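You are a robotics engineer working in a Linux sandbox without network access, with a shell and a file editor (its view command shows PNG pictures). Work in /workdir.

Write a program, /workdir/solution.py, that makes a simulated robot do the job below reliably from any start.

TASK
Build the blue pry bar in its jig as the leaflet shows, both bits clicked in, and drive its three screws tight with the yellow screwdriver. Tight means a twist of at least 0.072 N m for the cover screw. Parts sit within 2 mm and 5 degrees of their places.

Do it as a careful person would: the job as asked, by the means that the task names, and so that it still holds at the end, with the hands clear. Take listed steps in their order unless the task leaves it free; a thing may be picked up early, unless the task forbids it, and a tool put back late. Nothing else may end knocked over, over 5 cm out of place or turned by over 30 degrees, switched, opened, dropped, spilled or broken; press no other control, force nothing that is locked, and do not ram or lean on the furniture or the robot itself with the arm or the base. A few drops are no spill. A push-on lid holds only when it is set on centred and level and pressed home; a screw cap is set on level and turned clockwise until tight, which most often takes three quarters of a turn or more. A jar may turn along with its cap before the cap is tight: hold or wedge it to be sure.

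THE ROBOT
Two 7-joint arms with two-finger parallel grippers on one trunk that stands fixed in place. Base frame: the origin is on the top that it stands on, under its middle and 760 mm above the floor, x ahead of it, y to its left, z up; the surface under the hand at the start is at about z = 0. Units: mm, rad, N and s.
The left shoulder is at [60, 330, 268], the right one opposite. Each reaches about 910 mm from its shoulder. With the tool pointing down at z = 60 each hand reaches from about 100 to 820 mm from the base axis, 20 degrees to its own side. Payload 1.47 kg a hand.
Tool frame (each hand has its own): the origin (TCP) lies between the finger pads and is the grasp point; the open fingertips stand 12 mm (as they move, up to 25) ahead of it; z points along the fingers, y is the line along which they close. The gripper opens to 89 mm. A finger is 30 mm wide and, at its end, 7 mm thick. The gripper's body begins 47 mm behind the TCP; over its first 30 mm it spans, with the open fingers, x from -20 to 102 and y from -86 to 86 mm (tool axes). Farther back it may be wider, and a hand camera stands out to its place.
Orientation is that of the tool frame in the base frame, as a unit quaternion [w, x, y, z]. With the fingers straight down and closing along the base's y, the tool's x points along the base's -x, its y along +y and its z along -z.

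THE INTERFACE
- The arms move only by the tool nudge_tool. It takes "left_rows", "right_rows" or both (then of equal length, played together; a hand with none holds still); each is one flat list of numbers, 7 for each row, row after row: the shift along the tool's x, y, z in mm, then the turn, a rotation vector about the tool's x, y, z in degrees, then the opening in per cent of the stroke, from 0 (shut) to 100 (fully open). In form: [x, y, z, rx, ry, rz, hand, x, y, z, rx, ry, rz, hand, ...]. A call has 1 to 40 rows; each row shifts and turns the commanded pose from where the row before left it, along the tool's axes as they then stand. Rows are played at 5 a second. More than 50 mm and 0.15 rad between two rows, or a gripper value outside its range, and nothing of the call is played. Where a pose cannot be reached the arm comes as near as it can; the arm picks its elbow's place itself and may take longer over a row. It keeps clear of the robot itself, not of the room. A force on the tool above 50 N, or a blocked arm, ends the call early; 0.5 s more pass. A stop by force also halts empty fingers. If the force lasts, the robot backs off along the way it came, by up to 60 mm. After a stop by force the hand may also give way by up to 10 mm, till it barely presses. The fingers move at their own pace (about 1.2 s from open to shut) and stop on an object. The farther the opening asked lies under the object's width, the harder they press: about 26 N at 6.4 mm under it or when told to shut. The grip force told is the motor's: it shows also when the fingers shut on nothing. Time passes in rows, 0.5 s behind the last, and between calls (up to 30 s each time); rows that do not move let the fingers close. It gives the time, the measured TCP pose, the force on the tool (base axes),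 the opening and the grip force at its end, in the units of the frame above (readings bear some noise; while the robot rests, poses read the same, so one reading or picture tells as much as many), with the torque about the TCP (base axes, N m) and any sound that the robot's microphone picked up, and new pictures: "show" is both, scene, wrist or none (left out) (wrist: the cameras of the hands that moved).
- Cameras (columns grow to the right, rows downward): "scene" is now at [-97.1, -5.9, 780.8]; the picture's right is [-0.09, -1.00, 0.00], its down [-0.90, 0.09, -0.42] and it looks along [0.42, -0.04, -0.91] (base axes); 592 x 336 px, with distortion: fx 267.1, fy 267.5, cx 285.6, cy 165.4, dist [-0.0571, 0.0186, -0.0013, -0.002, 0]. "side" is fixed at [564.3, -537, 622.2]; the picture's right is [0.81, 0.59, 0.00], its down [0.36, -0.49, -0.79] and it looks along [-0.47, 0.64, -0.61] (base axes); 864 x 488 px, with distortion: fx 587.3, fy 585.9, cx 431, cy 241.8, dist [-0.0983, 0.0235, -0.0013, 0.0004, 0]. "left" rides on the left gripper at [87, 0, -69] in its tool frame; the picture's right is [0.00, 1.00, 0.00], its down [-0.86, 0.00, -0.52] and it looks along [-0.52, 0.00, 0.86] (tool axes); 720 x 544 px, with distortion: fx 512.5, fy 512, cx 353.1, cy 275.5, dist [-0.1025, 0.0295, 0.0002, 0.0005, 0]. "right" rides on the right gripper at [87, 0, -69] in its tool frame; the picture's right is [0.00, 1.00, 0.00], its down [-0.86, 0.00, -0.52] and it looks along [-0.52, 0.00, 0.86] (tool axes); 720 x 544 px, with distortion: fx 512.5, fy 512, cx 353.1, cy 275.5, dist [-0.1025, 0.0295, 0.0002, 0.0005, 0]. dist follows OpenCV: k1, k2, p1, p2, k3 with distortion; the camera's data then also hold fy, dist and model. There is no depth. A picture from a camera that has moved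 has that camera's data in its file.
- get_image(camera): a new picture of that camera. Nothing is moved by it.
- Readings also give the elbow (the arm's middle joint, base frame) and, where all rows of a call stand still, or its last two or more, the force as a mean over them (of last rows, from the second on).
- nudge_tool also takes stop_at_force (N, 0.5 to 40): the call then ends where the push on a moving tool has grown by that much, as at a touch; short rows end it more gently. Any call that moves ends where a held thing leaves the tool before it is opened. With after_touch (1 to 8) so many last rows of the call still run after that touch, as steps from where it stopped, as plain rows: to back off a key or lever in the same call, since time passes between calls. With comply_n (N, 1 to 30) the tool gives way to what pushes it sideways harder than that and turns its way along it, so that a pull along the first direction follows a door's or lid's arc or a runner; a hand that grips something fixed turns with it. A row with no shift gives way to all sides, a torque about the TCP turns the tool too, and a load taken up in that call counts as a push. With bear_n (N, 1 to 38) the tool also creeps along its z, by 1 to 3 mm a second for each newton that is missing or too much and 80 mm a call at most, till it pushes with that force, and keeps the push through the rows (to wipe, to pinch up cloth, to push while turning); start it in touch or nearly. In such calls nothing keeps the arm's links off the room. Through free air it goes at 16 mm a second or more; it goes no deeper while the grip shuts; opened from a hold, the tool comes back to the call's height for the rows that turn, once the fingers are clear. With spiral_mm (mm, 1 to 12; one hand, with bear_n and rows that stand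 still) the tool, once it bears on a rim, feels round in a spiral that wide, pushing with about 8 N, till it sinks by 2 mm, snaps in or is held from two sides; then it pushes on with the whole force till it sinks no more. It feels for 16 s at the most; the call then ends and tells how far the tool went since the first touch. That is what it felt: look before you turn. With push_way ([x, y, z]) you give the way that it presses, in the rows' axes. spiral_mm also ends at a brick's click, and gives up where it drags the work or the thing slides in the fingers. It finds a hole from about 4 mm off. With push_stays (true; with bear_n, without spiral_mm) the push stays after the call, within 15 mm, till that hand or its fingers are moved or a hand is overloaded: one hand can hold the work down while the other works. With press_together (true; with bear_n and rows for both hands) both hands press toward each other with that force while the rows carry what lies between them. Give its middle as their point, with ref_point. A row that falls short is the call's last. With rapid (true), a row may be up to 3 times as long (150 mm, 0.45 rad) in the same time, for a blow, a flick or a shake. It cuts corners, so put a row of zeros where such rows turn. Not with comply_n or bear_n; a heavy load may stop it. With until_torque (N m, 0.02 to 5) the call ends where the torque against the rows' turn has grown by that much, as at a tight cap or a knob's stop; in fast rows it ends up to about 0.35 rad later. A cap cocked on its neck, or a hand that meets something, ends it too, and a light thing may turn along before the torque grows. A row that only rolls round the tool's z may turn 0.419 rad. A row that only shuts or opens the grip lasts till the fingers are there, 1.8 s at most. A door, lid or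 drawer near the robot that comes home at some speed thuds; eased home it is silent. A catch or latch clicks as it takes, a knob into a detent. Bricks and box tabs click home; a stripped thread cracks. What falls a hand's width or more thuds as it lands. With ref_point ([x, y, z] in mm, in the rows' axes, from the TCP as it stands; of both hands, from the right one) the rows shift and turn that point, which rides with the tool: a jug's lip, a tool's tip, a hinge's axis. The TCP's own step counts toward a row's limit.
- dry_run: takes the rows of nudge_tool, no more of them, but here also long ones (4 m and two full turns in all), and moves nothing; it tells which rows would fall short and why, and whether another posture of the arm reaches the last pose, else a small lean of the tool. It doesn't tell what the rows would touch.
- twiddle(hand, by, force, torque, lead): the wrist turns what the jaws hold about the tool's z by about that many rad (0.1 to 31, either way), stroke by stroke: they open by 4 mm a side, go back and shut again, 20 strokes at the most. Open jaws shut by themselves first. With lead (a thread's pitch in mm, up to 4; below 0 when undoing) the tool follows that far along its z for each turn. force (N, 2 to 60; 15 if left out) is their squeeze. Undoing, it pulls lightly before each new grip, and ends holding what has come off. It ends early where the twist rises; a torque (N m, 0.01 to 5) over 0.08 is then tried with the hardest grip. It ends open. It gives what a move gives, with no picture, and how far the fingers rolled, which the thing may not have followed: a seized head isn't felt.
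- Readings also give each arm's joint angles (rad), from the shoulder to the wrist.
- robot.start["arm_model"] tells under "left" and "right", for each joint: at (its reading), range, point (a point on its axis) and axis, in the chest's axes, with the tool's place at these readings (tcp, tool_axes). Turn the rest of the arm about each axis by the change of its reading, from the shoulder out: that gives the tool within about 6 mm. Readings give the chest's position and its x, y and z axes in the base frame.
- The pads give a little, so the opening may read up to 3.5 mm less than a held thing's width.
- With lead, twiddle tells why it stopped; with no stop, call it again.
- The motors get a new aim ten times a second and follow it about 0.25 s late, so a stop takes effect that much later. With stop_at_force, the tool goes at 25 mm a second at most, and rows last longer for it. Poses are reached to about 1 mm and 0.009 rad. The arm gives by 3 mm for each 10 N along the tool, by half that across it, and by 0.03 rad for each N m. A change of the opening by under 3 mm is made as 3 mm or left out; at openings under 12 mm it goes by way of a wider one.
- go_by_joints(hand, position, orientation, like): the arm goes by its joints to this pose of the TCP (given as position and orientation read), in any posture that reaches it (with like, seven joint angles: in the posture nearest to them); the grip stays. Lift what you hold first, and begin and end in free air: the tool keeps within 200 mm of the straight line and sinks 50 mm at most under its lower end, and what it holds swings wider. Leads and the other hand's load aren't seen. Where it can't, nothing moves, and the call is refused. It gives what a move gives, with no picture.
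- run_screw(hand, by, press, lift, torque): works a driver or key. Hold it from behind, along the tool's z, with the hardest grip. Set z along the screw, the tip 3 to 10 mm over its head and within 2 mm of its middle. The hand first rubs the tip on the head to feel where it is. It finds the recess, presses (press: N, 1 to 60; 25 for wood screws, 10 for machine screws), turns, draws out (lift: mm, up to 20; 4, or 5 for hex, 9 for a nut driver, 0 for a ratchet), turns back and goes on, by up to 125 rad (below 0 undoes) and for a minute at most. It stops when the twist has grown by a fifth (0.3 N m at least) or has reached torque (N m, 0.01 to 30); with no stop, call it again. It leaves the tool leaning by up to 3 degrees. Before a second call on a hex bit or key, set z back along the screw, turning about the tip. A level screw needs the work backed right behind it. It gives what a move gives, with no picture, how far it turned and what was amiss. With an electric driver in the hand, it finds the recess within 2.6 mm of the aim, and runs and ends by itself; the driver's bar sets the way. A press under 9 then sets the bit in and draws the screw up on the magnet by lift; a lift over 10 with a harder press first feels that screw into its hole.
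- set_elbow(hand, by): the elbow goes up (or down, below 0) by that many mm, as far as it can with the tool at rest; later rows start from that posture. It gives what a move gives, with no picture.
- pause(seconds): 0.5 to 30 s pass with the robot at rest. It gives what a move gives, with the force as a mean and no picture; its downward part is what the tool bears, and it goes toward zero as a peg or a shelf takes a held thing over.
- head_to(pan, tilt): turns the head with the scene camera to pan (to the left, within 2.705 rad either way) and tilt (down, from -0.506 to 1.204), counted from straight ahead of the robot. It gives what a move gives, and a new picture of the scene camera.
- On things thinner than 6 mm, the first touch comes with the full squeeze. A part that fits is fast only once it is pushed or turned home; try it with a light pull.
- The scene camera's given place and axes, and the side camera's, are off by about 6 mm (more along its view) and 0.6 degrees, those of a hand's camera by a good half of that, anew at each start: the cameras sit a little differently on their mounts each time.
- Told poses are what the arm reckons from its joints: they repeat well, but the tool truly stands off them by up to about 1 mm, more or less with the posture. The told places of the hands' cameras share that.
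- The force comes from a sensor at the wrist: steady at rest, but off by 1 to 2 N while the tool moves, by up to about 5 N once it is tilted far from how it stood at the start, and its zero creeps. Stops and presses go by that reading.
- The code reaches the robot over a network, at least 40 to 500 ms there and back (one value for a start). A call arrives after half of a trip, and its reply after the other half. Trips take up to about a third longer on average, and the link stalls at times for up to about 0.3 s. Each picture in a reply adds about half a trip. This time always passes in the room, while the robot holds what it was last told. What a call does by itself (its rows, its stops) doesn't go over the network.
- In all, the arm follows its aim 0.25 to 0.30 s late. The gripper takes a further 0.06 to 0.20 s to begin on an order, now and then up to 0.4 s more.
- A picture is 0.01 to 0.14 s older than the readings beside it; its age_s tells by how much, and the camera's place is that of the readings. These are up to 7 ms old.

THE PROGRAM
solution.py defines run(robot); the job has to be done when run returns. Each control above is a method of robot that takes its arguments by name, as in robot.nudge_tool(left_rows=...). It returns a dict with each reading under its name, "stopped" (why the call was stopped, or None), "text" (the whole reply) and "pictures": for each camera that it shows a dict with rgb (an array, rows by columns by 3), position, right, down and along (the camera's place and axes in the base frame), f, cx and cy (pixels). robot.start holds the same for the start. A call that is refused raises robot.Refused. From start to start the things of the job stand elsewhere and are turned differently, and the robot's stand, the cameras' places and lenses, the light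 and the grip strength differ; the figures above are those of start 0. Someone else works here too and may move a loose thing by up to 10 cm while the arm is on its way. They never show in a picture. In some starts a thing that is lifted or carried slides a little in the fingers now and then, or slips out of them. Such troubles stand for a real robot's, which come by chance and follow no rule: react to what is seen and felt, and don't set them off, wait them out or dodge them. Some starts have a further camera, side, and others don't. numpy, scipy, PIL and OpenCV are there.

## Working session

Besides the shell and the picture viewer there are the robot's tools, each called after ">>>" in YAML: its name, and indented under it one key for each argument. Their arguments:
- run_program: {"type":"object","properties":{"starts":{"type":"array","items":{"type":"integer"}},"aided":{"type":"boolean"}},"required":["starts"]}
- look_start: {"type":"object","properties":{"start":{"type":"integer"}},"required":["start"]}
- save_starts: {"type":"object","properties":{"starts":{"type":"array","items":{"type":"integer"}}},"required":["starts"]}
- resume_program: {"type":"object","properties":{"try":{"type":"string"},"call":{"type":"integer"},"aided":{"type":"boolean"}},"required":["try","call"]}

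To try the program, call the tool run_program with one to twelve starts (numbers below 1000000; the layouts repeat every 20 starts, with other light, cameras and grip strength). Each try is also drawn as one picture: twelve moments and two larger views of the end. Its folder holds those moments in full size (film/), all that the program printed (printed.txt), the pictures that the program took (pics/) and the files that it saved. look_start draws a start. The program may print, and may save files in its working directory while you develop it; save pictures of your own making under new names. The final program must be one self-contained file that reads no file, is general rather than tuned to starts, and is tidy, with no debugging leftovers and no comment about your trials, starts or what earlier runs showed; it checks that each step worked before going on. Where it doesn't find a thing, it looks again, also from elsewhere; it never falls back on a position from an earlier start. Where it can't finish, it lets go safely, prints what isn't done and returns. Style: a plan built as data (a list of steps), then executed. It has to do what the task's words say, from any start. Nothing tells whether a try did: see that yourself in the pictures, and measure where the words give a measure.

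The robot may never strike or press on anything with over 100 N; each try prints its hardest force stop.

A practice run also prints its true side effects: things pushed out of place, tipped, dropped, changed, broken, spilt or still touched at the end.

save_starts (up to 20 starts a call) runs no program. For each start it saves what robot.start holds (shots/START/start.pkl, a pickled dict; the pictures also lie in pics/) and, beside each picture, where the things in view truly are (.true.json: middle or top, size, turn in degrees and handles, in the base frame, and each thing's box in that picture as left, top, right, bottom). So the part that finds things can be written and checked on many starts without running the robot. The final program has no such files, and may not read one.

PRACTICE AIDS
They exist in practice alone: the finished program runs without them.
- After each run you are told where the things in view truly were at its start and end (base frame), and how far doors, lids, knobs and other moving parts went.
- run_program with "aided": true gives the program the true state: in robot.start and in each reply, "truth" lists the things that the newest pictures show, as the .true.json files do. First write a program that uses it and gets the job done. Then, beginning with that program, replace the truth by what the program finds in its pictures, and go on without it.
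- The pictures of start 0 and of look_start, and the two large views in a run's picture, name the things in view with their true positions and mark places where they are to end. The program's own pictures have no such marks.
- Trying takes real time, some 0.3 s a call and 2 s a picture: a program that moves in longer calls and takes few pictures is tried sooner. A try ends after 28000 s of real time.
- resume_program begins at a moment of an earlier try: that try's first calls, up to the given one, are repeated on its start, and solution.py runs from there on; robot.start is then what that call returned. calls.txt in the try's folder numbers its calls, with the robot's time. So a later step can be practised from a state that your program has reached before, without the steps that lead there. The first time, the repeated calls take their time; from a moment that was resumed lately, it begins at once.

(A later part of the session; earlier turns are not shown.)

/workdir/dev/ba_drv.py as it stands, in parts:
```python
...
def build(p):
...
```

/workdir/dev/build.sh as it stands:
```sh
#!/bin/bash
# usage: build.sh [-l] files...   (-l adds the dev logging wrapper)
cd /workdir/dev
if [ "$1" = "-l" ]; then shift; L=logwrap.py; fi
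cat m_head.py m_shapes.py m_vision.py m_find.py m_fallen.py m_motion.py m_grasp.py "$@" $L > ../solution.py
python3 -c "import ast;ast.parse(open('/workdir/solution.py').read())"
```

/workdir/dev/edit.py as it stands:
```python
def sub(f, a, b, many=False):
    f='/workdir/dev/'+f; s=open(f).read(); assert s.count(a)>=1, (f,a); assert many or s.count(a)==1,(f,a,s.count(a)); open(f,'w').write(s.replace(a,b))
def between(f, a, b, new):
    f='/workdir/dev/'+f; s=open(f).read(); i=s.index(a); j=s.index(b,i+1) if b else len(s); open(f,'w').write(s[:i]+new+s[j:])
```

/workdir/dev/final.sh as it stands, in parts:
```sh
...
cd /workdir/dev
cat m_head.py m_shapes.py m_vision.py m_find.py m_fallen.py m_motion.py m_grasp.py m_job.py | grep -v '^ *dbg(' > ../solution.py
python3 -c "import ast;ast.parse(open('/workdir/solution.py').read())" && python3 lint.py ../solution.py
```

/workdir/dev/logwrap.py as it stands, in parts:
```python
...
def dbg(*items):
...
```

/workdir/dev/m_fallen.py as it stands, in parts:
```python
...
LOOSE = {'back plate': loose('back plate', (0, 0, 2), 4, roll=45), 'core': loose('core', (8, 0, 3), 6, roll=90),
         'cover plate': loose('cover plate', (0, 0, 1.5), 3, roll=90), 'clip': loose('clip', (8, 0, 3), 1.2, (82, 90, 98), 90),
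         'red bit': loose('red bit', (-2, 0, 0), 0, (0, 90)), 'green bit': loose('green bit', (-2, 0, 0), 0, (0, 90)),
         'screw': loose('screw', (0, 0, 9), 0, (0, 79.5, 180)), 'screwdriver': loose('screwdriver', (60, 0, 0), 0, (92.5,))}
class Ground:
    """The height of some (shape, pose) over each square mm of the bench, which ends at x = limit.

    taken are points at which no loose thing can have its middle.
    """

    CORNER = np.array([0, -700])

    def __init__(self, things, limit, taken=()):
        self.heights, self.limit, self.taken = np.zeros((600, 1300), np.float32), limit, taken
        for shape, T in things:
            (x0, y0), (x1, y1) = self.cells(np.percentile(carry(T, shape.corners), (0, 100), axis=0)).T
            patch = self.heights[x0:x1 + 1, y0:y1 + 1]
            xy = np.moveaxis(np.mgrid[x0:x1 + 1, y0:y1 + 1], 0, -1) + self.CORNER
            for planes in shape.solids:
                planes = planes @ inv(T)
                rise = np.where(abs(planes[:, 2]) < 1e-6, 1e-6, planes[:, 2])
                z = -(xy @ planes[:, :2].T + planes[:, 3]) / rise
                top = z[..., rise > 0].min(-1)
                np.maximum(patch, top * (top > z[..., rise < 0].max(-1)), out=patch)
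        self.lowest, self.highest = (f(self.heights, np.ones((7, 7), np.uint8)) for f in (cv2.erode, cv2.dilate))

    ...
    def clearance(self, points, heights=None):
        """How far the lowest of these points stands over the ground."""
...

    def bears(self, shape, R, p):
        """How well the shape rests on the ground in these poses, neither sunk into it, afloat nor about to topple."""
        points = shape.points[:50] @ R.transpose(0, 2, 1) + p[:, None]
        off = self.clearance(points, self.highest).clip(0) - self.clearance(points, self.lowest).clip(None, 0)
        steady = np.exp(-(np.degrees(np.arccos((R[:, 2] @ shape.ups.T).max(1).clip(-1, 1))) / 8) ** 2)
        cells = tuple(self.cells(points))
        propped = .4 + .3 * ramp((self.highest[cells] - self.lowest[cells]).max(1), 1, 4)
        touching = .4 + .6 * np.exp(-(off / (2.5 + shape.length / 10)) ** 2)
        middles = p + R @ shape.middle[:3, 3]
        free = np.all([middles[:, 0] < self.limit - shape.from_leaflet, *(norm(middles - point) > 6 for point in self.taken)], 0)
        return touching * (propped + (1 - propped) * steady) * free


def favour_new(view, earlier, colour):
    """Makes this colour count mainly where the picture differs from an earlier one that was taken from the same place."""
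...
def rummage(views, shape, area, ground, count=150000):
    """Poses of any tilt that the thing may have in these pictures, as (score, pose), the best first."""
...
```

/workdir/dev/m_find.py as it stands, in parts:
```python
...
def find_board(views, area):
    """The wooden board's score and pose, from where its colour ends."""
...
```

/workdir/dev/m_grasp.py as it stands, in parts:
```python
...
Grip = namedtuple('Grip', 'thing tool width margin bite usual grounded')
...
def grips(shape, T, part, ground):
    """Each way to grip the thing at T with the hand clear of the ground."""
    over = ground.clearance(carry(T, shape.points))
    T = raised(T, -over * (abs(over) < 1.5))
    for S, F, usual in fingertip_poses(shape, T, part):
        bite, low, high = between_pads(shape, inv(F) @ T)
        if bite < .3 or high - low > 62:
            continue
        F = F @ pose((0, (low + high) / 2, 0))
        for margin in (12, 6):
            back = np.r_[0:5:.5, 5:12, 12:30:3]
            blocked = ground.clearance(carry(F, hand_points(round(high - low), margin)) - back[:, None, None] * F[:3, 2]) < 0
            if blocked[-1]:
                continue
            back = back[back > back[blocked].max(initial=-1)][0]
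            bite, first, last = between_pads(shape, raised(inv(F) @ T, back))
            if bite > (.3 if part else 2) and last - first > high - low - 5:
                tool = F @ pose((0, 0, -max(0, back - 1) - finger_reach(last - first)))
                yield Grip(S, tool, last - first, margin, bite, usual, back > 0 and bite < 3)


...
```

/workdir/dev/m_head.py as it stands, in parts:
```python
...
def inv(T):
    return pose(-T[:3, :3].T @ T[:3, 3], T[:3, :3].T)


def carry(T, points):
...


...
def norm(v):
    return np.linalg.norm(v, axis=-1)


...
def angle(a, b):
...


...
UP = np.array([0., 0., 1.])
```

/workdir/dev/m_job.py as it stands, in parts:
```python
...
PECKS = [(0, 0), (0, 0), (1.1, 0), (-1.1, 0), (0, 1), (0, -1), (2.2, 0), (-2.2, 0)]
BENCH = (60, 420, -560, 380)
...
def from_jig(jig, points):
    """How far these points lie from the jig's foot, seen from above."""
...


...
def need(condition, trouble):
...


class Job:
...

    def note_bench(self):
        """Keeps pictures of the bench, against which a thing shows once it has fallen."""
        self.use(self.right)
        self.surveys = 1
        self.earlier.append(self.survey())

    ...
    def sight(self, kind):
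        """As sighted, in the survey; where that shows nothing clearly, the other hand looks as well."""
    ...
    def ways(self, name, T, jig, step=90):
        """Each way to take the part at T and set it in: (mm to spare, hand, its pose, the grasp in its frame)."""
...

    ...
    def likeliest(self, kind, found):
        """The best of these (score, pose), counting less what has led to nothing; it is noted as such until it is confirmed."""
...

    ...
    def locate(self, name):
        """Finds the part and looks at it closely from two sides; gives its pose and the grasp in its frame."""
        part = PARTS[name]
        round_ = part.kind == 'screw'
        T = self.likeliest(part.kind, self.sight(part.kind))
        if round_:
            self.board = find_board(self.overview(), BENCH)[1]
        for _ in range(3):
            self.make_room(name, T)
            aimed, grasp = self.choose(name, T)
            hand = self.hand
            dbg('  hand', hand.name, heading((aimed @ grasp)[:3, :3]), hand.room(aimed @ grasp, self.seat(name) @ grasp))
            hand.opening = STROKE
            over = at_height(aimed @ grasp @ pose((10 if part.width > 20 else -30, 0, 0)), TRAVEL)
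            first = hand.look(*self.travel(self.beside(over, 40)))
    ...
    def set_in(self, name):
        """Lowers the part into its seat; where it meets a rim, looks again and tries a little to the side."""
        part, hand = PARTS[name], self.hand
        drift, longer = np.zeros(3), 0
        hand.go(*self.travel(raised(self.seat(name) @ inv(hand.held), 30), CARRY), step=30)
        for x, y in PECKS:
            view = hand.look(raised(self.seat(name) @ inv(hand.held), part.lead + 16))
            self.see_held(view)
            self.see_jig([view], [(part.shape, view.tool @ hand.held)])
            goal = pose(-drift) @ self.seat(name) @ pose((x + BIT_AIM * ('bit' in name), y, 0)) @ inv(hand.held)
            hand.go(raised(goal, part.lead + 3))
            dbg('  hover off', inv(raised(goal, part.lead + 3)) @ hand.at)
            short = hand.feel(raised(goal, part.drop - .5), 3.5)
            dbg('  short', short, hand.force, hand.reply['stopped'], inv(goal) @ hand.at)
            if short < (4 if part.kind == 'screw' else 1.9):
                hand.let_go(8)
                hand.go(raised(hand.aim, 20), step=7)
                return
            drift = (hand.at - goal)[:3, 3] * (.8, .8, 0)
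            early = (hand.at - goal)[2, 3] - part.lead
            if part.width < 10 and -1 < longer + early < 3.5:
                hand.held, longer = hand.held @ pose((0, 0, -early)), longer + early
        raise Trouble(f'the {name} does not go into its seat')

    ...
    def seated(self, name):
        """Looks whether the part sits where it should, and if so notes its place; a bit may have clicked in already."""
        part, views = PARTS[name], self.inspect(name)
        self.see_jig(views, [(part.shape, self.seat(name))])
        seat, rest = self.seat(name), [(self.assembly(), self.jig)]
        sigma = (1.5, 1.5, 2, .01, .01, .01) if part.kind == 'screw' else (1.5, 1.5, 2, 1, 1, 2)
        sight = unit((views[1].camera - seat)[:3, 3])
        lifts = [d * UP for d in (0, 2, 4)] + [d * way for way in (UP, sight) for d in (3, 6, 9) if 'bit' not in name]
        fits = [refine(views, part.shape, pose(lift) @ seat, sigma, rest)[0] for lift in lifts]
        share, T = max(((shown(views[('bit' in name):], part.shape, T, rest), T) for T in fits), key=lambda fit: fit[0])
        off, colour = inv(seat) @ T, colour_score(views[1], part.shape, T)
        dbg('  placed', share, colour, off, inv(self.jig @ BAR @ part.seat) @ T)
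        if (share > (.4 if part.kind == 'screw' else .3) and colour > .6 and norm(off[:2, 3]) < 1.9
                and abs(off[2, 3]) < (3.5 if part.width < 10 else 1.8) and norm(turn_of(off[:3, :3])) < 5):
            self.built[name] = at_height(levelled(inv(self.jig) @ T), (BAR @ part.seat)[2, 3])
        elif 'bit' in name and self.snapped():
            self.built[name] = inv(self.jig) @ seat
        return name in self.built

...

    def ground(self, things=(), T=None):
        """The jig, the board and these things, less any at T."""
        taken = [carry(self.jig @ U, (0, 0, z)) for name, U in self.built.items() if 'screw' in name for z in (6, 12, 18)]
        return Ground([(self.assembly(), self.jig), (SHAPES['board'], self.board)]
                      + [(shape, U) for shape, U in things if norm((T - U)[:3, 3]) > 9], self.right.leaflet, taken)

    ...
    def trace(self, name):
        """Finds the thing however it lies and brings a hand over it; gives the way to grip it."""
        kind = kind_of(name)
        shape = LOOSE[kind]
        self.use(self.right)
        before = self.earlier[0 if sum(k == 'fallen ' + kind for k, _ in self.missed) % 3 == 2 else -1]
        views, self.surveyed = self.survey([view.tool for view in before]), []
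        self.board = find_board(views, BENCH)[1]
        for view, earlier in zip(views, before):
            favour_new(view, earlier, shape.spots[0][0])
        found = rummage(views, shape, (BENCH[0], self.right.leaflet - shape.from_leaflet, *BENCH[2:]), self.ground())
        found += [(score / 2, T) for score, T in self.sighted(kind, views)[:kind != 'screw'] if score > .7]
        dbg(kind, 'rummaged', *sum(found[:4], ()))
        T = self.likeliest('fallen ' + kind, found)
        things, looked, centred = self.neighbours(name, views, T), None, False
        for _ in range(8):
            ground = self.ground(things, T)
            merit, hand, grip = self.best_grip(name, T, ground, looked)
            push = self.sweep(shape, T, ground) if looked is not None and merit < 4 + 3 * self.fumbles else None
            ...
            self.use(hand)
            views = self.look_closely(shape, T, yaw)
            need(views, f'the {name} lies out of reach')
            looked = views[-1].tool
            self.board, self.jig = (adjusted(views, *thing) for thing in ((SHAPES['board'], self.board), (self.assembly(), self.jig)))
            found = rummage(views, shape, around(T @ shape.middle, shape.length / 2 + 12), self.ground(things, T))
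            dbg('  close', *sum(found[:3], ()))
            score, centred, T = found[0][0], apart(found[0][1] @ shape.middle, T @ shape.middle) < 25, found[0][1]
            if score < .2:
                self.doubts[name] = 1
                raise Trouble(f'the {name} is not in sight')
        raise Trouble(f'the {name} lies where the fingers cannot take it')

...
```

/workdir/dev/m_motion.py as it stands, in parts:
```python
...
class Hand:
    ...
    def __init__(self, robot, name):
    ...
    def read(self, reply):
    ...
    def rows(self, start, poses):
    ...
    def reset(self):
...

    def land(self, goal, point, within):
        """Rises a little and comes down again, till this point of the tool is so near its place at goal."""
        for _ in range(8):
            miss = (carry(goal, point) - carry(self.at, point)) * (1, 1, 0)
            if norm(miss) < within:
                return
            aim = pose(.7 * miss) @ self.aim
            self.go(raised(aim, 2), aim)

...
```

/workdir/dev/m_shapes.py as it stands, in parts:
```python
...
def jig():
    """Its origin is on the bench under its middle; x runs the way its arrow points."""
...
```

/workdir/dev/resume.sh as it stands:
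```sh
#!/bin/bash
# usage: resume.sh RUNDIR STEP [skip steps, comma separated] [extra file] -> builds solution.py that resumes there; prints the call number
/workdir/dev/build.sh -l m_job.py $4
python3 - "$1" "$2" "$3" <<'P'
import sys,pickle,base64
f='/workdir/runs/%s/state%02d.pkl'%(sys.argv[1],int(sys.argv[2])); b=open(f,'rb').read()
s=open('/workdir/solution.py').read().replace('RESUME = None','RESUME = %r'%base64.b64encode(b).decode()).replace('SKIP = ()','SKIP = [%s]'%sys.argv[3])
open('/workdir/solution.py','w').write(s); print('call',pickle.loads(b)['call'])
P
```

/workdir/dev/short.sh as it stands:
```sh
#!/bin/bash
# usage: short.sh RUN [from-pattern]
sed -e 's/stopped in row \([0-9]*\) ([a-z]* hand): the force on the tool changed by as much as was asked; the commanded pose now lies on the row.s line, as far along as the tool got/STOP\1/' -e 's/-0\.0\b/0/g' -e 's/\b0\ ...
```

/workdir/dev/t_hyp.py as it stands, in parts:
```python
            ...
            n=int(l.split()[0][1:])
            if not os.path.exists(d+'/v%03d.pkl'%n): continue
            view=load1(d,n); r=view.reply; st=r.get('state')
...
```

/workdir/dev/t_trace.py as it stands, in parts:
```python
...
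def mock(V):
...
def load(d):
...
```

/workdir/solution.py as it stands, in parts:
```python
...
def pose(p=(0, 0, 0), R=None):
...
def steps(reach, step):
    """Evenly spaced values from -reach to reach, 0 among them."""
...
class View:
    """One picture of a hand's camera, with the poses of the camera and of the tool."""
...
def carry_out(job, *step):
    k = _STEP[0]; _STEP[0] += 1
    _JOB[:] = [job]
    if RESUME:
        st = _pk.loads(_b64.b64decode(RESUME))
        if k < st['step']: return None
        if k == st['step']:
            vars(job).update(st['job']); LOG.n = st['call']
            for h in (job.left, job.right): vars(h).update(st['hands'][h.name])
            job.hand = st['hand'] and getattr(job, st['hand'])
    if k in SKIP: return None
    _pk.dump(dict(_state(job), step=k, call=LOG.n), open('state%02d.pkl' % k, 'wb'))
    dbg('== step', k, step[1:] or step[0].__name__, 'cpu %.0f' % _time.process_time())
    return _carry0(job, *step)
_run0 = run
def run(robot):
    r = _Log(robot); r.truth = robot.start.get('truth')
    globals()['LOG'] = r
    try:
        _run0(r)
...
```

```bash
cd /workdir; sed -n 1,110p dev/m_vision.py; sed -n 140,215p dev/m_shapes.py
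```

```text
# ---------------------------------------------------------------- fitting shapes to pictures

def moved(T, x):
    """T shifted by x[:3] and turned by x[3:], both along its own axes."""
    return T @ pose(x[:3], turn(x[3:6]))


def pick(image, uv):
    """The image's values at these pixel places."""
    grid = uv.reshape(-1, uv.shape[-2], 2).astype(np.float32)
    rows = [cv2.remap(image, g[..., 0], g[..., 1], cv2.INTER_LINEAR) for g in np.array_split(grid, 1 + len(grid) // 30000)]
    return np.concatenate(rows).reshape(uv.shape[:-1] + image.shape[2:])


class View:
    """One picture of a hand's camera, with the poses of the camera and of the tool."""

    def __init__(self, picture, tool, gap, mount, tint):
        self.rgb, self.tool, self.gap, self.tint = picture['rgb'], tool, gap, tint
        self.camera = tool @ mount
        self.focus = np.array([picture['f'], picture.get('fy', picture['f'])], float)
        self.centre = np.array([picture['cx'], picture['cy']], float)
        self.dist = np.array(picture.get('dist', np.zeros(5)), float)
        self.size = np.array(self.rgb.shape[1::-1])
        self.smooth = cv2.GaussianBlur(self.rgb.astype(np.float32), (0, 0), .7)
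        self.blinds = [(fingers(gap), tool)]
        self.cache = {}

    def project(self, points, camera=None):
        q = carry(inv(self.camera if camera is None else camera), points)
        x, y = (np.clip(q[..., i] / np.maximum(q[..., 2], 1e-3), -1.5, 1.5) for i in (0, 1))
        k1, k2, p1, p2, k3 = self.dist
        r = x * x + y * y
        g = 1 + r * (k1 + r * (k2 + r * k3))
        bent = np.stack([x * g + 2 * p1 * x * y + p2 * (r + 2 * x * x), y * g + p1 * (r + 2 * y * y) + 2 * p2 * x * y], -1)
        return bent * self.focus + self.centre

    def sees(self, points, others=(), slack=.35):
        """Which points lie in the picture with neither a finger nor one of the other (shape, pose) before them."""
        uv = self.project(points)
        seen = ((uv > 4) & (uv < self.size - 5)).all(-1)
        for shape, T in [*self.blinds, *others]:
            start, eye = carry(inv(T), points), carry(inv(T), self.camera[:3, 3])
            for planes in shape.solids:
                height = start @ planes[:, :3].T + planes[:, 3]
                rate = eye @ planes[:, :3].T + planes[:, 3] - height
                cross = -(height + slack) / np.where(abs(rate) < 1e-9, 1e-9, rate)
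                enter = np.where(rate <= -1e-9, cross, 0).max(1).clip(0)
                leave = np.where(rate > -1e-9, cross, 1).min(1)
                seen &= leave <= enter
        return seen

    def edges(self, shape, T, others=()):
        """The points and tangents, in the shape's frame, of the edges that show when it stands at T."""
        e = shape.edges
        sight = unit(carry(inv(T), self.camera[:3, 3]) - e[:, :3])
        a, b = (sight * e[:, 6:9]).sum(1) > 0, (sight * e[:, 9:12]).sum(1) > 0
        e = e[((a != b) | (a & b & (e[:, 12] > 0))) & (abs((sight * e[:, 3:6]).sum(1)) < .97)]
        if len(e):
            e = e[self.sees(carry(T, e[:, :3]), [(shape, T), *others])]
        return e[:, :3], e[:, 3:6]

    def normals(self, T, points, tangents):
        uv = self.project(carry(T, points))
        along = unit(self.project(carry(T, points + .1 * tangents)) - uv)
        return uv, np.c_[-along[:, 1], along[:, 0]]

    def seek(self, uv, normals, reach):
        """How far along each normal the picture's nearest strong edge lies, and how strong it is."""
        s = steps(reach + 1, .5)
        line = uv[:, None] + normals[:, None] * s[None, :, None]
        across = np.c_[normals[:, 1], -normals[:, 0]][:, None]
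        profile = sum(pick(self.smooth, line + k * across) for k in (-1, 0, 1)) / 3
        slope = norm(profile[:, 2:] - profile[:, :-2]) / np.sqrt(profile[:, 1:-1].mean(2) + 20) * 11
        peak = (slope[:, 1:-1] >= slope[:, :-2]) & (slope[:, 1:-1] > slope[:, 2:])
        worth = peak * np.sqrt(slope[:, 1:-1]) * np.exp(-.6 * (s[2:-2] / reach) ** 2)
        i, n = worth.argmax(1) + 1, np.arange(len(uv))
        a, b, c = slope[n, i - 1], slope[n, i], slope[n, i + 1]
        return s[i + 1] + (.25 * (a - c) / np.minimum(a - 2 * b + c, -1e-6)).clip(-.5, .5), b * peak.any(1)

    def edge_maps(self, spread):
        """For eight ways that an edge may face, how clearly there is one within so many pixels (0 to 255)."""
        if spread not in self.cache:
            self.cache[spread] = edge_maps(self.smooth, spread)
        return self.cache[spread]

    def colour_map(self, colour):
        if colour not in self.cache:
            maps = colours(self.smooth, self.tint)
            self.cache = {'new': maps['grey'], **maps, **self.cache}
        return self.cache[colour]

    def open_pixels(self):
        """Where no finger is in the way."""
        if 'open' not in self.cache:
            mask = np.pad(np.ones(self.size[::-1] - 8, np.uint8), 4)
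            for shape, T in self.blinds:
                for side in (-1, 1):
                    corners = shape.corners[shape.corners[:, 1] * side > 0]
                    corners = np.c_[corners[:, :2], corners[:, 2].clip(-45)]
                    cv2.fillConvexPoly(mask, cv2.convexHull(self.project(carry(T, corners)).astype(np.int32)), 0)
            self.cache['open'] = mask
        return self.cache['open']

    def search(self, shape, T, offsets, spread, others=()):
        """Of the poses that these offsets make of T, the one whose edges match best, and its score."""
        points, tangents = self.edges(shape, T, others)
        if len(points) < 8:
def clip():
    """Its origin is under its pin hole."""
    s = Shape()
    back = [(-17.9, 1.2), (4.7, 1.2), (9., 5.8), (26.5, 5.8), (32.3, 1.3), (35., 2.8)]
    for (x0, z0), (x1, z1) in zip(back, back[1:]):
        top = (z0 - z1, 0, x1 - x0)
        s.solid([(x, y, z - d) for x, z in ((x0, z0), (x1, z1)) for y in (-5.9, 5.9) for d in (0, 1.2)])
        s.line((x0, -5.9, z0), (x0, 5.9, z0), top, top, step=1.5)
        for y in (-5.9, 5.9):
            s.line((x0, y, z0), (x1, y, z1), top, (0, y, 0), step=1.5)
    s.line((35, -5.9, 2.8), (35, 5.9, 2.8), step=1.5)
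    s.circle(-11, 0, 1.2, 2.95)
    s.circle(0, 0, 1.2, 2., 12)
    s.paint('gold', [-16, -5.5, 3], [-4, 4], 1.2)
    s.paint('gold', [12, 18, 24], [-3.5, 0, 3.5], 5.8)
    s.paint('not gold', [-12, 0, 12, 24], [-9, 9], 1.2)
    return s


def bit(colour):
    """Its origin is the middle of its axis; x runs to its tip."""
    s = Shape()
    s.lathe([(-12.4, 3.2), (-11.8, 3.67), (-5.7, 3.67), (-.4, 3.67)], ALONG_X, 6, (-12.4, -5.7, -.4), True, 1.)
    if colour == 'red':
        s.solid([(x, y, z * h) for x, h in ((0, 2.4), (12.5, .4)) for y in (-2.2, 2.2) for z in (-1, 1)])
        s.line((12.5, -2.9, .4), (12.5, 2.9, .4), step=1.)
        for y in (-2.95, 2.95):
            s.line((0, y, 0), (12.5, y, .4), step=1.)
    else:
        s.lathe([(0, 2.95), (7.8, 2.95), (12.5, .4)], ALONG_X, step=1.)
    s.paint(colour, [-4.4, -3, -1.7], [-2, 0, 2], 2.8)
    s.paint('not ' + colour, [-9, 3], [-2, 0, 2], 2.8)
    s.paint('grey', [-10, -8, 2, 4, 6, 8, 10], [0], 2.4)
    return s


def screw(whole):
    """Its origin is the end of its shank; z runs to its head."""
    s = Shape()
    s.lathe([(11, 4.45), (14.2, 4.45), (15.3, 4.15), (16, 3.65)], marks=(16,), step=1.)
    s.circle(0, 0, 16, 2.7, 24)
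    if whole:
        s.lathe([(0, 2.), (.7, 2.4), (11, 2.4)], step=.6)
        s.paint('grey', [-1.8, 1.8], [-1.8, 1.8], 16)
    return s


def jig():
    """Its origin is on the bench under its middle; x runs the way its arrow points."""
    s = Shape()
    s.outline(box(-109.7, 109.7, -32.8, 32.8), 16, step=3.)
    s.outline(box(-92.7, 65.8, -7.85, 7.85), 22.2, mark=True)
    s.outline([(84.2, -8.05), (102.2, 0), (84.2, 8.05)], 16, mark=True, step=1.5)
    s.prism(box(-110, 110, -33, 33), 0, 16)
    s.prism(box(-92.7, 65.8, -7.85, 7.85), 16, 22)
    for x, y, top, r in [(x, y, 29.3, 1.4) for x, y in (*box(-75.9, 40.1, -14.5, 14.5), (-96.4, 0))] + [(69.5, 0, 25.6, 1.8)]:
        s.lathe([(16, 3), (top - 3.5, 3), (top, r)], pose((x, y, 0)), sides=12, marks=(top,), step=3.)
    s.paint('yellow', [88, 92], [-2.5, 0, 2.5], 16)
    s.paint('not yellow', [88, 96], [-12, 12], 16)
    s.paint('grey', np.arange(-100, 101, 25), [-28, 26], 16)
    return s


def board():
    """Its origin is on the bench under its middle; x runs along the row of small parts, toward the screws' tubes."""
    s = Shape()
    s.outline(box(-115, 115, -85, 85), 8, step=4.)
    s.prism(box(-115, 115, -85, 85), 0, 8)
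    rests = [(x, y, 4, 15, 19) for x in (-66, 54) for y in (-21, 21, 63)]
    for x, y, dx, dy, top in rests + [(-75, -63, 29, 4, 16), (-22, -63, 8.5, 3, 16), (11.5, -63, 8.5, 3, 16)]:
        s.outline(box(x - dx, x + dx, y - dy, y + dy), 16, step=3.)
        s.prism(box(x - dx, x + dx, y - dy, y + dy), 8, 16)
        for side in (-1, 1) if top > 16 else ():
            s.prism(box(x - dx, x + dx, y + 12 * side, y + dy * side), 16, top)
    for tube in TUBES:
        s.lathe([(8, 4), (22, 4)], pose(tube), sides=12, marks=(22,), step=3.)
```

```bash
cd /workdir; cat > dev/t_zone.py <<'EOF'
exec(open('/workdir/dev/t_trace.py').read())
import re
def cases(d):
    L=open('/workdir/runs/%s/dbg.txt'%d).read().split('\n')
    return [int(l.split()[0][1:]) for l in L if 'screw rummaged' in l]
def setup(d,n,V,S):
    views=[s for s in S if s[-1].n==n][0]
    st=views[-1].reply['state']
    j=mock(V); j.jig=st['job']['jig']; j.built=st['job']['built']
    n14=[int(l.split()[0][1:]) for l in open('/workdir/runs/%s/dbg.txt'%d) if "('rear screw',)" in l][0]
    before=[s for s in S if s[-1].n<=n14][-1]
    j.board=find_board(views,BENCH)[1]
    return j,views,before
def brief(found,k=4):
    kept=[]
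    for s,T in found:
        c=carry(T,(0,0,9))
        if all(norm(c-q)>10 for _,q,_ in kept): kept.append((s,c,T))
    return '  '.join('%.2f %s t%.0f'%(s,c.round().astype(int).tolist(),angle(T[:3,2],UP)) for s,c,T in kept[:k])
if __name__=='__main__' and len(sys.argv)>1:
  for d in sys.argv[1:]:
    V,S=load(d)
    for n in cases(d)[1:4:2]:
        try: j,views,before=setup(d,n,V,S)
        except IndexError: print(d,n,'skip'); continue
        for v,e in zip(views,before): v.cache={}; favour_new(v,e,'new')
        shape=LOOSE['screw']; area=(BENCH[0],j.right.leaflet-12,*BENCH[2:])
        g=j.ground(); t=time.time()
        print(d,n,'jig',j.jig[:2,3].round())
        print('   all',brief(rummage(views,shape,area,g)),'%.0fs'%(time.time()-t))
        bears=g.bears
        g.bears=lambda shape,R,p: bears(shape,R,p)*(from_jig(j.jig,p+R@shape.middle[:3,3])>0)
        print('   off',brief(rummage(views,shape,area,g)))
EOF
export OMP_NUM_THREADS=1; (timeout 550 python3 -u dev/t_zone.py 047_start502 043_start450 033_start133 > /tmp/z1.txt 2>&1 &) ; timeout 550 python3 -u dev/t_zone.py 047_start503 037_start414 033_start134 > /tmp/z2.txt 2>&1; sleep 3; cat /tmp/z1.txt /tmp/z2.txt
```

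```text
047_start502 388 jig [ 234. -165.]
   all 0.53 [237, -153, 38] t180  0.47 [235, -203, 38] t180 7s
   off 0.43 [169, -19, 3] t80  0.25 [212, -294, 8] t1
047_start502 494 jig [ 234. -165.]
   all 0.53 [237, -154, 38] t180  0.46 [235, -203, 38] t180 6s
   off 0.43 [173, -22, 7] t179  0.34 [256, -312, 9] t2  0.22 [212, -294, 6] t179
047_start503 346 jig [ 202. -134.]
   all 0.44 [203, -136, 37] t80  0.43 [178, -109, 28] t79  0.36 [205, -157, 41] t176  0.35 [179, -129, 23] t79 7s
   off 0.39 [196, 27, 6] t180  0.28 [195, 83, 17] t179
047_start503 447 jig [ 202. -133.]
   all 0.51 [203, -126, 37] t81  0.49 [205, -155, 43] t179  0.41 [177, -107, 21] t79  0.37 [178, -116, 26] t79 7s
```

```bash
cd /workdir; sleep 100; cat /tmp/z1.txt /tmp/z2.txt; pgrep -f t_zone
```

```text
047_start502 388 jig [ 234. -165.]
   all 0.53 [237, -153, 38] t180  0.47 [235, -203, 38] t180 7s
   off 0.43 [169, -19, 3] t80  0.25 [212, -294, 8] t1
047_start502 494 jig [ 234. -165.]
   all 0.53 [237, -154, 38] t180  0.46 [235, -203, 38] t180 6s
   off 0.43 [173, -22, 7] t179  0.34 [256, -312, 9] t2  0.22 [212, -294, 6] t179
047_start503 346 jig [ 202. -134.]
   all 0.44 [203, -136, 37] t80  0.43 [178, -109, 28] t79  0.36 [205, -157, 41] t176  0.35 [179, -129, 23] t79 7s
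   off 0.39 [196, 27, 6] t180  0.28 [195, 83, 17] t179
047_start503 447 jig [ 202. -133.]
   all 0.51 [203, -126, 37] t81  0.49 [205, -155, 43] t179  0.41 [177, -107, 21] t79  0.37 [178, -116, 26] t79 7s
```

```bash
cd /workdir; cat > /tmp/e2.py <<'EOF'
exec(open('/workdir/dev/edit.py').read())
# odds on the jig
sub('m_fallen.py', """    taken are points at which no loose thing can have its middle.
""", """    taken are points at which no loose thing can have its middle; odds tells how likely that is at other points.
""")
sub('m_fallen.py', """    def __init__(self, things, limit, taken=()):
        self.heights, self.limit, self.taken = np.zeros((600, 1300), np.float32), limit, taken
""", """    def __init__(self, things, limit, taken, odds):
        self.heights, self.limit, self.taken, self.odds = np.zeros((600, 1300), np.float32), limit, taken, odds
""")
sub('m_fallen.py', "(1 - propped) * steady) * free", "(1 - propped) * steady) * free * self.odds(middles)")
sub('m_job.py', '''    def ground(self, things=(), T=None):
        """The jig, the board and these things, less any at T."""
''', '''    def ground(self, things=(), T=None, on_jig=1.):
        """The jig, the board and these things, less any at T; on_jig is how much a find on the jig counts."""
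''')
sub('m_job.py', "if norm((T - U)[:3, 3]) > 9], self.right.leaflet, taken)",
 "if norm((T - U)[:3, 3]) > 9], self.right.leaflet, taken,\n                      lambda points: np.where(from_jig(self.jig, points) > 0, 1, on_jig))")
sub('m_job.py', """        before = self.earlier[0 if sum(k == 'fallen ' + kind for k, _ in self.missed) % 3 == 2 else -1]
""", """        misses = [from_jig(self.jig, U[:3, 3]) > 0 for k, U in self.missed if k == 'fallen ' + kind]
        before = self.earlier[0 if len(misses) % 3 == 2 else -1]
        on_jig = min(1, .6 * .5 ** (misses.count(False) - misses.count(True))) if kind == 'screw' else 1
""")
sub('m_job.py', "shape.from_leaflet, *BENCH[2:]), self.ground())", "shape.from_leaflet, *BENCH[2:]), self.ground(on_jig=on_jig))")
sub('m_job.py', '''        """Finds the thing however it lies and brings a hand over it; gives the way to grip it."""
''', '''        """Finds the thing however it lies and brings a hand over it; gives the way to grip it.

        The bright steel in the jig passes easily for a screw, so a screw found there counts less.
        """
''')
sub('m_job.py', "            if score < .2:\n", "            if score < (.42 if kind == 'screw' and carry(T, shape.middle[:3, 3])[2] > 31 else .2):\n")
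# grounded only where the open fingertips stand over the ground
sub('m_grasp.py', """                yield Grip(S, tool, last - first, margin, bite, usual, back > 0 and bite < 3)
""", """                tips = [(x, side * ((last - first + margin) / 2 + y), -back) for x in (-14, 0, 14) for y in (1, 6) for side in (-1, 1)]
                yield Grip(S, tool, last - first, margin, bite, usual, bite < 3 and back > 0 and ground.clearance(carry(F, tips)) < 3)
""")
# seated
sub('m_job.py', """        if (share > (.4 if part.kind == 'screw' else .3) and colour > .6 and norm(off[:2, 3]) < 1.9
""", """        if (all(np.greater((share, colour), (.38, .36) if part.kind == 'screw' else (.3, .6))) and norm(off[:2, 3]) < 1.9
""")
# no slide for a doubtful sighting
sub('m_job.py', """        T = self.likeliest(part.kind, self.sight(part.kind))
        if round_:
""", """        found = [(score, T) for score, T in self.sight(part.kind) if score > .63 or max(w[0] for w in self.ways(name, T, self.jig)) > 0]
        need(found, f'the {name} is not in sight')
        T = self.likeliest(part.kind, found)
        if round_:
""")
# spiral
sub('m_motion.py', """    def land(self, goal, point, within):
""", '''    def feel_round(self):
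        """Feels in a spiral over the rim that the held thing stands on, and pushes it in where it sinks."""
        self.read(self.robot.nudge_tool(**self.rows(self.aim, [self.aim] * 3), bear_n=5, spiral_mm=2.5))
        self.reset()

    def land(self, goal, point, within):
''')
sub('m_job.py', "        for x, y in PECKS:\n", "        for n, (x, y) in enumerate(PECKS):\n")
sub('m_job.py', """            if short < (4 if part.kind == 'screw' else 1.9):
""", """            if part.kind == 'screw' and n % 2 and 4 <= short < part.lead + 2:
                hand.feel_round()
                short = (hand.at - goal)[2, 3] - part.drop + .5
                dbg('  spiral', short, hand.force, hand.reply['stopped'], inv(goal) @ hand.at, hand.gap)
            if short < (4 if part.kind == 'screw' else 1.9):
""")
EOF
python3 /tmp/e2.py && dev/resume.sh 047_start502 15 18,19,20,21,22,23,24
```

```text
call 168
```

>>> resume_program:
  try: "047_start502"
  call: 168

```text
start 502: the program ran to its end; ended at 571 s after 56 calls; force stops 0; side effects: none; picture: runs/048_start502/film.png
truly, at the start (base frame, mm): pry bar jig middle [198.0, -257.0, 15.0], turned -90.0 degrees; pry bar back plate middle [247.0, 93.0, 24.0], turned -92.0 degrees; pry bar core middle [289.0, 86.0, 19.0], turned -92.0 degrees; pry bar cover plate middle [331.0, 90.0, 17.0], turned -92.0 degrees; pocket clip middle [207.0, 163.0, 19.0], turned -92.0 degrees; red banded bit middle [205.0, 109.0, 19.0], turned -92.0 degrees; green banded bit middle [204.0, 78.0, 19.0], turned -92.0 degrees; pry bar leaflet middle [475.0, -100.0, 133.0], turned -90.0 degrees; cross screwdriver middle [302.0, -266.0, 15.0], turned -102.0 degrees; parts board middle [268.0, 87.0, 11.0],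 turned -92.0 degrees; threadlocker cap middle [585.0, -430.0, 67.0], turned -80.0 degrees; steel parts dish middle [360.0, 305.0, 21.0], turned -90.0 degrees; threadlocker stick middle [585.0, -430.0, 34.0], turned -80.0 degrees; size eight star bit middle [472.0, -482.0, 23.0], turned 0.0 degrees; two millimetre hex bit middle [498.0, -482.0, 23.0], turned 0.0 degrees; size ten star bit middle [472.0, -506.0, 23.0], turned 0.0 degrees
truly, at the end (base frame, mm): pry bar jig middle [231.0, -251.0, 15.0], turned -92.0 degrees; pry bar back plate middle [232.0, -238.0, 30.0], turned -92.0 degrees; pry bar core middle [231.0, -252.0, 29.0], turned -92.0 degrees; pry bar cover plate middle [232.0, -238.0, 33.0], turned -92.0 degrees; pocket clip middle [233.0, -192.0, 38.0], turned -90.0 degrees; red banded bit middle [231.0, -250.0, 31.0], turned -92.0 degrees; green banded bit middle [230.0, -279.0, 31.0], turned -92.0 degrees; cover screw middle [230.0, -309.0, 34.0], turned -123.0 degrees; cover screw middle [232.0, -227.0, 34.0], turned 174.0 degrees; cross screwdriver middle [302.0, -266.0, 15.0], turned -102.0 degrees; cross screwdriver middle [304.0, -485.0, 11.0], turned 3.0 degrees; flat screwdriver middle [309.0, -535.0, 11.0], turned -2.0 degrees; magnetic bit handle middle [294.0, -585.0, 11.0], turned 1.0 degrees; size fifteen star bit middle [472.0, -530.0, 23.0], turned 0.0 degrees; pry bar leaflet middle [475.0, -100.0, 133.0], turned -90.0 degrees; bit stand middle [485.0, -530.0, 10.0], turned -90.0 degrees
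truly, parts that move: calliper slide slides from 0 (shut) to 100 (open) mm: -0 at the start, -0 to -0 on the way, -0 at the end; kitchen scale tare button slides from 0 (shut) to 2 (open) mm: -0 at the start, -0 to -0 on the way, -0 at the end
The pry bar is built.
```

```bash
cd /workdir; dev/short.sh 048_start502 . 330; grep -n -A14 "spiral_mm" runs/048_start502/replies.txt | cut -c1-400 | head -50
```

```text
#168 == step 15 ('rear screw',) cpu 0
#172 screw survey 1.65 [204.3 16.0 9.0|0 0 0] 1.59 [203.8 -11.1 9.0|0 0 0] 1.38 [219.8 -71.4 0|0 0 0] 0.48 [61.7 262.3 0|0 0 0]
#172   hand right 0.00 34.64
#173   first 1.00 [197.6 -16.1 0|0 0 0] 1.00 [198.3 13.9 0|0 0 0]
#174   second 0.71 [202.1 16.7 11.0|0 0 0]
#174   rests [201.4 16.7 10.0|0 0 0]
#177   gripped 0.60 8.80 [0.4, -0.5, 0.2] [201.7 16.6 46.5|179.9 0.2 0.2]
#180   held 0.68 [0.9 0.1 0|0 0.1 0] 8.80
#180   jig 0.60 [231.1 -251.7 -0.1|0.1 0 -91.5]
#181   hover off [0.3 -0.3 0.3|-0.1 0 0]
#182   short 9.22 [0.1, -0.1, 0.2] STOP5 [-0.1 -0.5 -10.2|-0.1 0 0]
#183   held 0.68 [-0.8 0 0|0 0.1 0] 8.80
#183   jig 0.56 [231.3 -251.2 -0.1|0.1 0 -91.4]
#184   hover off [0.4 0.5 0|-0.1 -0.1 0]
#185   short 8.66 [0.4, -0.3, 0.8] STOP5 [-0.2 0 -9.7|-0.1 -0.1 0]
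#186   spiral -0.54 [-0.3, 0.6, 0.3] stopped in row 3 (right hand): it sank and bears again, or is held from two sides; the commanded pose is now the measured one [-0.7 -1.0 -0.5|-1.2 -0.2 0] 8.80
#190   jig 0.76 [231.0 -250.4 -1.0|0 0.2 -91.7]
#190   placed 0.74 1.00 [0.1 -0.2 0.5|0 0 0] [0.3 0.5 0.5|0 0 0.1]
#190 == step 16 ('middle screw',) cpu 4
#190 screw survey 1.59 [203.8 -11.1 9.0|0 0 0] 1.38 [219.8 -71.4 0|0 0 0] 0.48 [61.7 262.3 0|0 0 0] 0.38 [169.0 24.7 0|0 0 0]
#196   hand left 0.00 57.00
#197   first 0.99 [198.5 -8.8 0|0 0 0] 0.29 [247.0 -41.8 0|0 0 0]
#198   second 0.66 [201.8 -11.7 10.9|0 0 0]
#198   rests [201.1 -11.6 10.0|0 0 0]
#201   gripped 0.51 8.80 [0, 0, 1.1] [200.3 -11.5 46.3|179.8 0.1 0.1]
#204   held 0.64 [-0.2 0 0|0 0 0] 8.80
#204   jig 0.59 [230.3 -251.4 0.2|0 0 -92.0]
#205   hover off [0.4 0.4 -0.3|0 0.1 -0.2]
#206   short 0.20 [0.3, -0.2, 0.7] STOP10 [0.4 -0.1 -0.7|0 0.1 -0.2]
#210   jig 0.67 [230.6 -251.6 0.5|0 0 -91.7]
#210   placed 0.79 1.00 [0.3 0.2 -0.3|0 0 0] [0.4 0.6 -0.3|0 0 0]
#210 == step 17 ('front screw',) cpu 8
#210 screw survey 1.38 [219.8 -71.4 0|0 0 0] 0.48 [61.7 262.3 0|0 0 0] 0.38 [169.0 24.7 0|0 0 0] 0.35 [161.9 -88.9 0|0 0 0]
#210   hand left -180.00 4.48
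#211   first 0.89 [218.2 -70.4 0|0 0 0] 0.42 [196.3 -39.2 0|0 0 0]
#212   second 0.76 [217.7 -70.9 1.1|0 0 0]
#212   rests [218.2 -70.8 0.1|0 0 0]
#215   gripped 0.63 8.80 [0.1, -0.1, 0.6] [217.7 -71.1 36.3|-179.8 0.3 179.9]
#218   held 0.58 [0.3 0.1 0|0 0 0] 8.80
#218   jig 0.63 [230.6 -251.4 0.4|0.1 0 -91.4]
#219   hover off [-0.2 -0.1 -1.0|0.2 0.2 -0.1]
#220   short 0.56 [0.4, -0.6, 0.4] None [-0.6 -0.3 -1.1|0.2 0.2 -0.1]
#224   jig 0.68 [230.7 -251.5 -0.7|0.1 0 -91.5]
#224   placed 0.72 0.90 [-0.2 0.2 0.5|0 0 0] [-0.1 0.6 0.5|0 0 0]
382:#186 nudge_tool {'right_rows': '3 rows, last [0.0, 0.0, 0.0, 0.0, 0.0, 0.0, 0.0]', 'bear_n': 5, 'spiral_mm': 2.5}
383-time_s: 471.7
384-left_position: [-216.5, 685.5, 389.9]
385-left_orientation: [0.0, 0.438, 0.899, -0.001]
386-left_wrist_force: [0.4, -0.4, 0.3]
387-left_mean force: [0.43, -0.35, 0.24]
388-left_wrist_torque: [0.06, 0.05, -0.01]
389-left_finger_gap: 88.4
390-left_grip_force: 0.1
391-left_joint angles: [-2.126, -0.075, -0.099, 1.66, -0.009, 1.555, 0.009]
392-left_elbow: [39.9, 353.0, 563.9]
393-right_position: [234.4, -171.9, 64.3]
394-right_orientation: [-0.005, -0.7, 0.714, 0.01]
395-right_wrist_force: [-0.3, 0.6, 0.3]
396-right_mean force: [-0.64, -0.5, 4.31]
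```

```bash
cd /workdir; cat > dev/resume2.sh <<'EOF'
#!/bin/bash
# usage: resume2.sh RUNDIR STEP VIEWCALL|- [skip steps] : like resume.sh, with the earlier surveys restored
/workdir/dev/build.sh -l m_job.py
python3 - "$1" "$2" "$3" "$4" <<'P'
import sys,pickle,base64,re
d='/workdir/runs/'+sys.argv[1]; k=int(sys.argv[2])
if sys.argv[3]=='-': st=pickle.load(open(d+'/state%02d.pkl'%k,'rb'))
else:
    n=int(sys.argv[3]); st=dict(pickle.load(open(d+'/v%03d.pkl'%n,'rb'))['state'],step=k,call=n); st['fresh']=True
L=open(d+'/dbg.txt').read().split('\n'); steps=[(int(l.split()[0][1:]),l) for l in L if '== step' in l]
ends=[b[0] for a,b in zip(steps,steps[1:]) if 'note_bench' in a[1] and b[0]<=st['call']]
s=open('/workdir/solution.py').read().replace('RESUME = None','RESUME = %r'%base64.b64encode(pickle.dumps(st)).decode()).replace('SKIP = ()','SKIP = [%s]'%sys.argv[4])
s=s.replace("            job.hand = st['hand'] and getattr(job, st['hand'])\n","""            job.hand = st['hand'] and getattr(job, st['hand'])
            if st.get('fresh'):
                for h in (job.left, job.right): h.read(LOG.start); h.reset()
            for e in %r:
                vs = []
                for n in (e - 2, e - 1, e):
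                    r = _pk.load(open(%r + '/v%%03d.pkl' %% n, 'rb')); p = r['pictures']['right']; w, x, y, z = r['right_orientation']
                    vs.append(View(dict(p, rgb=cv2.imdecode(p['rgb'], 1)), pose(r['right_position'], Rotation.from_quat([x, y, z, w]).as_matrix()), r['right_finger_gap'], job.right.mount, job.right.tint))
                job.earlier.append(vs)
"""%(ends,d))
open('/workdir/solution.py','w').write(s); print('call',st['call'],ends)
P
EOF
chmod +x dev/resume2.sh; dev/resume2.sh 047_start502 17 - 18,19,20,21,22,23,24
```

```text
call 261 [33, 85, 168]
```

>>> resume_program:
  try: "047_start502"
  call: 261

```text
start 502: the program ran to its end; ended at 840 s after 70 calls; force stops 0; side effects: none; picture: runs/049_start502/film.png
truly, at the start (base frame, mm): pry bar jig middle [198.0, -257.0, 15.0], turned -90.0 degrees; pry bar back plate middle [247.0, 93.0, 24.0], turned -92.0 degrees; pry bar core middle [289.0, 86.0, 19.0], turned -92.0 degrees; pry bar cover plate middle [331.0, 90.0, 17.0], turned -92.0 degrees; pocket clip middle [207.0, 163.0, 19.0], turned -92.0 degrees; red banded bit middle [205.0, 109.0, 19.0], turned -92.0 degrees; green banded bit middle [204.0, 78.0, 19.0], turned -92.0 degrees; pry bar leaflet middle [475.0, -100.0, 133.0], turned -90.0 degrees; cross screwdriver middle [302.0, -266.0, 15.0], turned -102.0 degrees; parts board middle [268.0, 87.0, 11.0], turned -92.0 degrees; threadlocker cap middle [585.0, -430.0, 67.0], turned -80.0 degrees; steel parts dish middle [360.0, 305.0, 21.0], turned -90.0 degrees; threadlocker stick middle [585.0, -430.0, 34.0], turned -80.0 degrees; size eight star bit middle [472.0, -482.0, 23.0], turned 0.0 degrees; two millimetre hex bit middle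 [498.0, -482.0, 23.0], turned 0.0 degrees; size ten star bit middle [472.0, -506.0, 23.0], turned 0.0 degrees
truly, at the end (base frame, mm): pry bar jig middle [231.0, -251.0, 15.0], turned -92.0 degrees; pry bar back plate middle [232.0, -238.0, 30.0], turned -91.0 degrees; pry bar core middle [231.0, -252.0, 29.0], turned -91.0 degrees; pry bar cover plate middle [232.0, -238.0, 33.0], turned -91.0 degrees; pocket clip middle [234.0, -192.0, 38.0], turned -86.0 degrees; red banded bit middle [231.0, -249.0, 30.0], turned -91.0 degrees; green banded bit middle [231.0, -279.0, 30.0], turned -91.0 degrees; cover screw middle [232.0, -227.0, 34.0], turned 176.0 degrees; cover screw middle [230.0, -309.0, 34.0], turned 15.0 degrees; cross screwdriver middle [302.0, -266.0, 15.0], turned -102.0 degrees; cross screwdriver middle [304.0, -485.0, 11.0], turned 3.0 degrees; flat screwdriver middle [309.0, -535.0, 11.0], turned -2.0 degrees; magnetic bit handle middle [294.0, -585.0, 11.0], turned 1.0 degrees; size eight star bit middle [472.0, -482.0, 23.0], turned 0.0 degrees; size ten star bit middle [472.0, -506.0, 23.0], turned 0.0 degrees; two millimetre hex bit middle [498.0, -482.0, 23.0], turned 0.0 degrees
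truly, parts that move: calliper slide slides from 0 (shut) to 100 (open) mm: -0 at the start, -0 to -0 on the way, -0 at the end; kitchen scale tare button slides from 0 (shut) to 2 (open) mm: -0 at the start, -0 to -0 on the way, -0 at the end
The pry bar is built.
```

```bash
cd /workdir; dev/short.sh 049_start502 . 200; dev/short.sh 047_start502 "step 13" 170 | head -22; grep -h "pocket clip middle" -r runs/0[34]*/printed.txt | head -2; ls runs/047_start502 | grep -v "^v[0-9]" | head -50 | tr '\n' ' '
```

```text
#261 == step 17 ('front screw',) cpu 1
#266 screw survey 1.06 [171.4 -29.4 0|0 0 0] 0.49 [374.8 108.0 0|0 0 0] 0.47 [374.8 -55.9 0|0 0 0] 0.32 [374.8 -355.5 0|0 0 0]
#266   hand left -150.00 4.50
#267   first 0.40 [168.4 -35.0 0|0 0 0] 0.32 [229.2 -85.9 0|0 0 0]
#268   second 0.55 [169.5 -32.1 -6.2|0 0 30.0]
#271   gripped -0.61 4.00 [-1.5, -0.2, 1.7] [169.2 -32.5 29.2|180.0 -0.1 -149.9]
#271 TROUBLE the fingers missed the front screw 
#278 jig 1.14 [228.8 -250.6 0.6|-0.6 0.3 -91.7] 0.78 [228.8 -250.6 0.6|-0.6 0.3 -91.7]
#278 screw survey 1.31 [170.1 -30.7 0|0 0 0] 0.46 [375.4 99.4 0|0 0 0] 0.36 [158.3 -86.7 0|0 0 0] 0.36 [165.8 27.6 0|0 0 0]
#278   hand left -120.00 3.24
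#279   first 0.54 [170.7 -35.9 0|0 0 0] 0.38 [166.3 17.2 0|0 0 0]
#280   second 0.65 [169.7 -32.1 -9.0|0 0 60.0]
#282 TROUBLE a finger met something at the front screw 
#289 jig 1.13 [228.8 -250.6 0.5|-0.8 0.3 -91.6] 0.80 [228.8 -250.6 0.4|-0.8 0.2 -91.6]
#291   jig 0.67 [230.5 -252.1 0.4|0 -0.2 -91.6]
#291   placed 0.17 0.10 [0.3 0.2 9.0|0 0 0] [0.4 0.6 9.0|0 0 0]
#301 screw rummaged 0.56 [171.3 -32.6 15.1|179.7 0.2 118.0] 0.56 [171.3 -32.6 15.1|179.7 0.2 118.0] 0.56 [171.4 -32.6 15.1|179.9 -0.3 14.9] 0.53 [171.3 -32.5 14.7|179.8 -0.2 18.2]
#301   grip 4045 right 30.50 [171.4 -32.6 34.1|180.0 0 2.6] 4.78 12 5.14 False False
#304   close 0.55 [169.9 -31.7 16.3|-179.9 0.3 168.8] 0.54 [169.9 -31.7 16.3|-179.8 0.1 168.8] 0.54 [169.9 -31.6 16.3|-179.5 0 168.8]
#304   grip 4002 right 32.50 [169.9 -31.7 34.1|180.0 0 23.1] 4.81 12 5.13 False False
#308   gripped 0.42 4.00 [0.4, -0.2, 0] [170.1 -31.7 34.4|-179.8 0.2 23.0]
#309 meeting right [269.9 -26.3 190.1|-180.0 -89.7 90.0]
#316   taken 8.80 [-1.8, 2.7, 1.0]
#325   held 0.60 [1.1 0.1 0|0 0 0] 8.80
#325   jig 0.69 [231.3 -251.5 0.7|0 0 -91.6]
#326   hover off [-0.1 -0.1 -0.3|-0.1 -0.3 0.1]
#327   short -0.41 [-0.7, -0.3, 0.7] None [-0.2 -0.3 -0.1|-0.1 -0.3 0.1]
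#331   jig 0.74 [230.9 -251.4 -0.2|0 0.1 -91.4]
#331   placed 0.69 0.92 [0 0.1 0|0 0 0] [0.1 0.5 0|0 0 0]
#144 == step 13 ('clip',) cpu 34
#144 clip survey 1.35 [209.8 171.0 17.2|0 -0.2 -91.7] 0.62 [208.4 158.2 6.4|0.1 -0.2 87.1] 0.29 [326.7 -180.1 33.7|0.1 -0.1 171.7] 0.28 [324.9 -175.9 18.3|0 0 -17.1]
#144   hand left -91.74 24.63
#145   first 0.69 [207.7 170.8 17.5|0.1 -0.2 -91.8] 0.26 [205.6 153.7 15.7|0 -0.1 86.1]
#146   second 0.82 [207.3 171.7 15.8|0.2 -0.2 -92.2]
#146   rests [207.3 171.6 16.0|0.3 -0.2 -92.2]
#149   gripped -0.51 10.70 [0.1, -0.5, 2.5] [206.8 157.5 41.8|-180.0 0 -92.1]
#152   held 0.64 [-1.8 -0.3 -2.0|0 0 -0.2] 10.70
#152   jig 0.75 [230.5 -252.1 0.3|0 0 -91.6]
#153   hover off [0.3 -0.5 1.0|-0.1 -0.3 -0.2]
#154   short 1.15 [0.2, -0.4, 1.2] STOP6 [1.0 -0.7 -0.6|-0.1 -0.3 -0.2]
#158   jig 0.69 [230.3 -252.1 -0.3|0 0.1 -91.6]
#158   placed 0.47 1.00 [0.3 0.4 0.8|-0.1 -0.1 0.2] [0.4 0.8 0.8|-0.1 -0.1 0.2]
#158 == step 14 note_bench cpu 42
#168 == step 15 ('rear screw',) cpu 42
#168 screw survey 1.71 [203.3 -11.4 9.0|0 0 0] 1.42 [204.1 16.2 9.0|0 0 0] 1.35 [220.6 -71.5 0|0 0 0] 0.40 [244.7 -70.0 9.0|0 0 0]
#168   hand right 0.00 34.64
#169   first 1.00 [197.3 -8.4 0|0 0 0] 0.87 [198.5 21.5 0|0 0 0]
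#170   second 0.73 [201.4 -11.2 10.6|0 0 0]
#170   rests [201.2 -11.1 10.0|0 0 0]
#173   gripped 0.97 8.80 [0.3, -0.6, 0.4] [200.4 -11.7 46.7|-179.8 0.1 -0.1]
#176   held 0.67 [0.3 0 0|0 0 0] 8.80
calls.txt dbg.txt film film.png pics printed.txt replies.txt solution.py state00.pkl state01.pkl state02.pkl state03.pkl state04.pkl state05.pkl state06.pkl state07.pkl state08.pkl state09.pkl state10.pkl state11.pkl state12.pkl state13.pkl state14.pkl state15.pkl state16.pkl state17.pkl state18.pkl state19.pkl state20.pkl state21.pkl 
```

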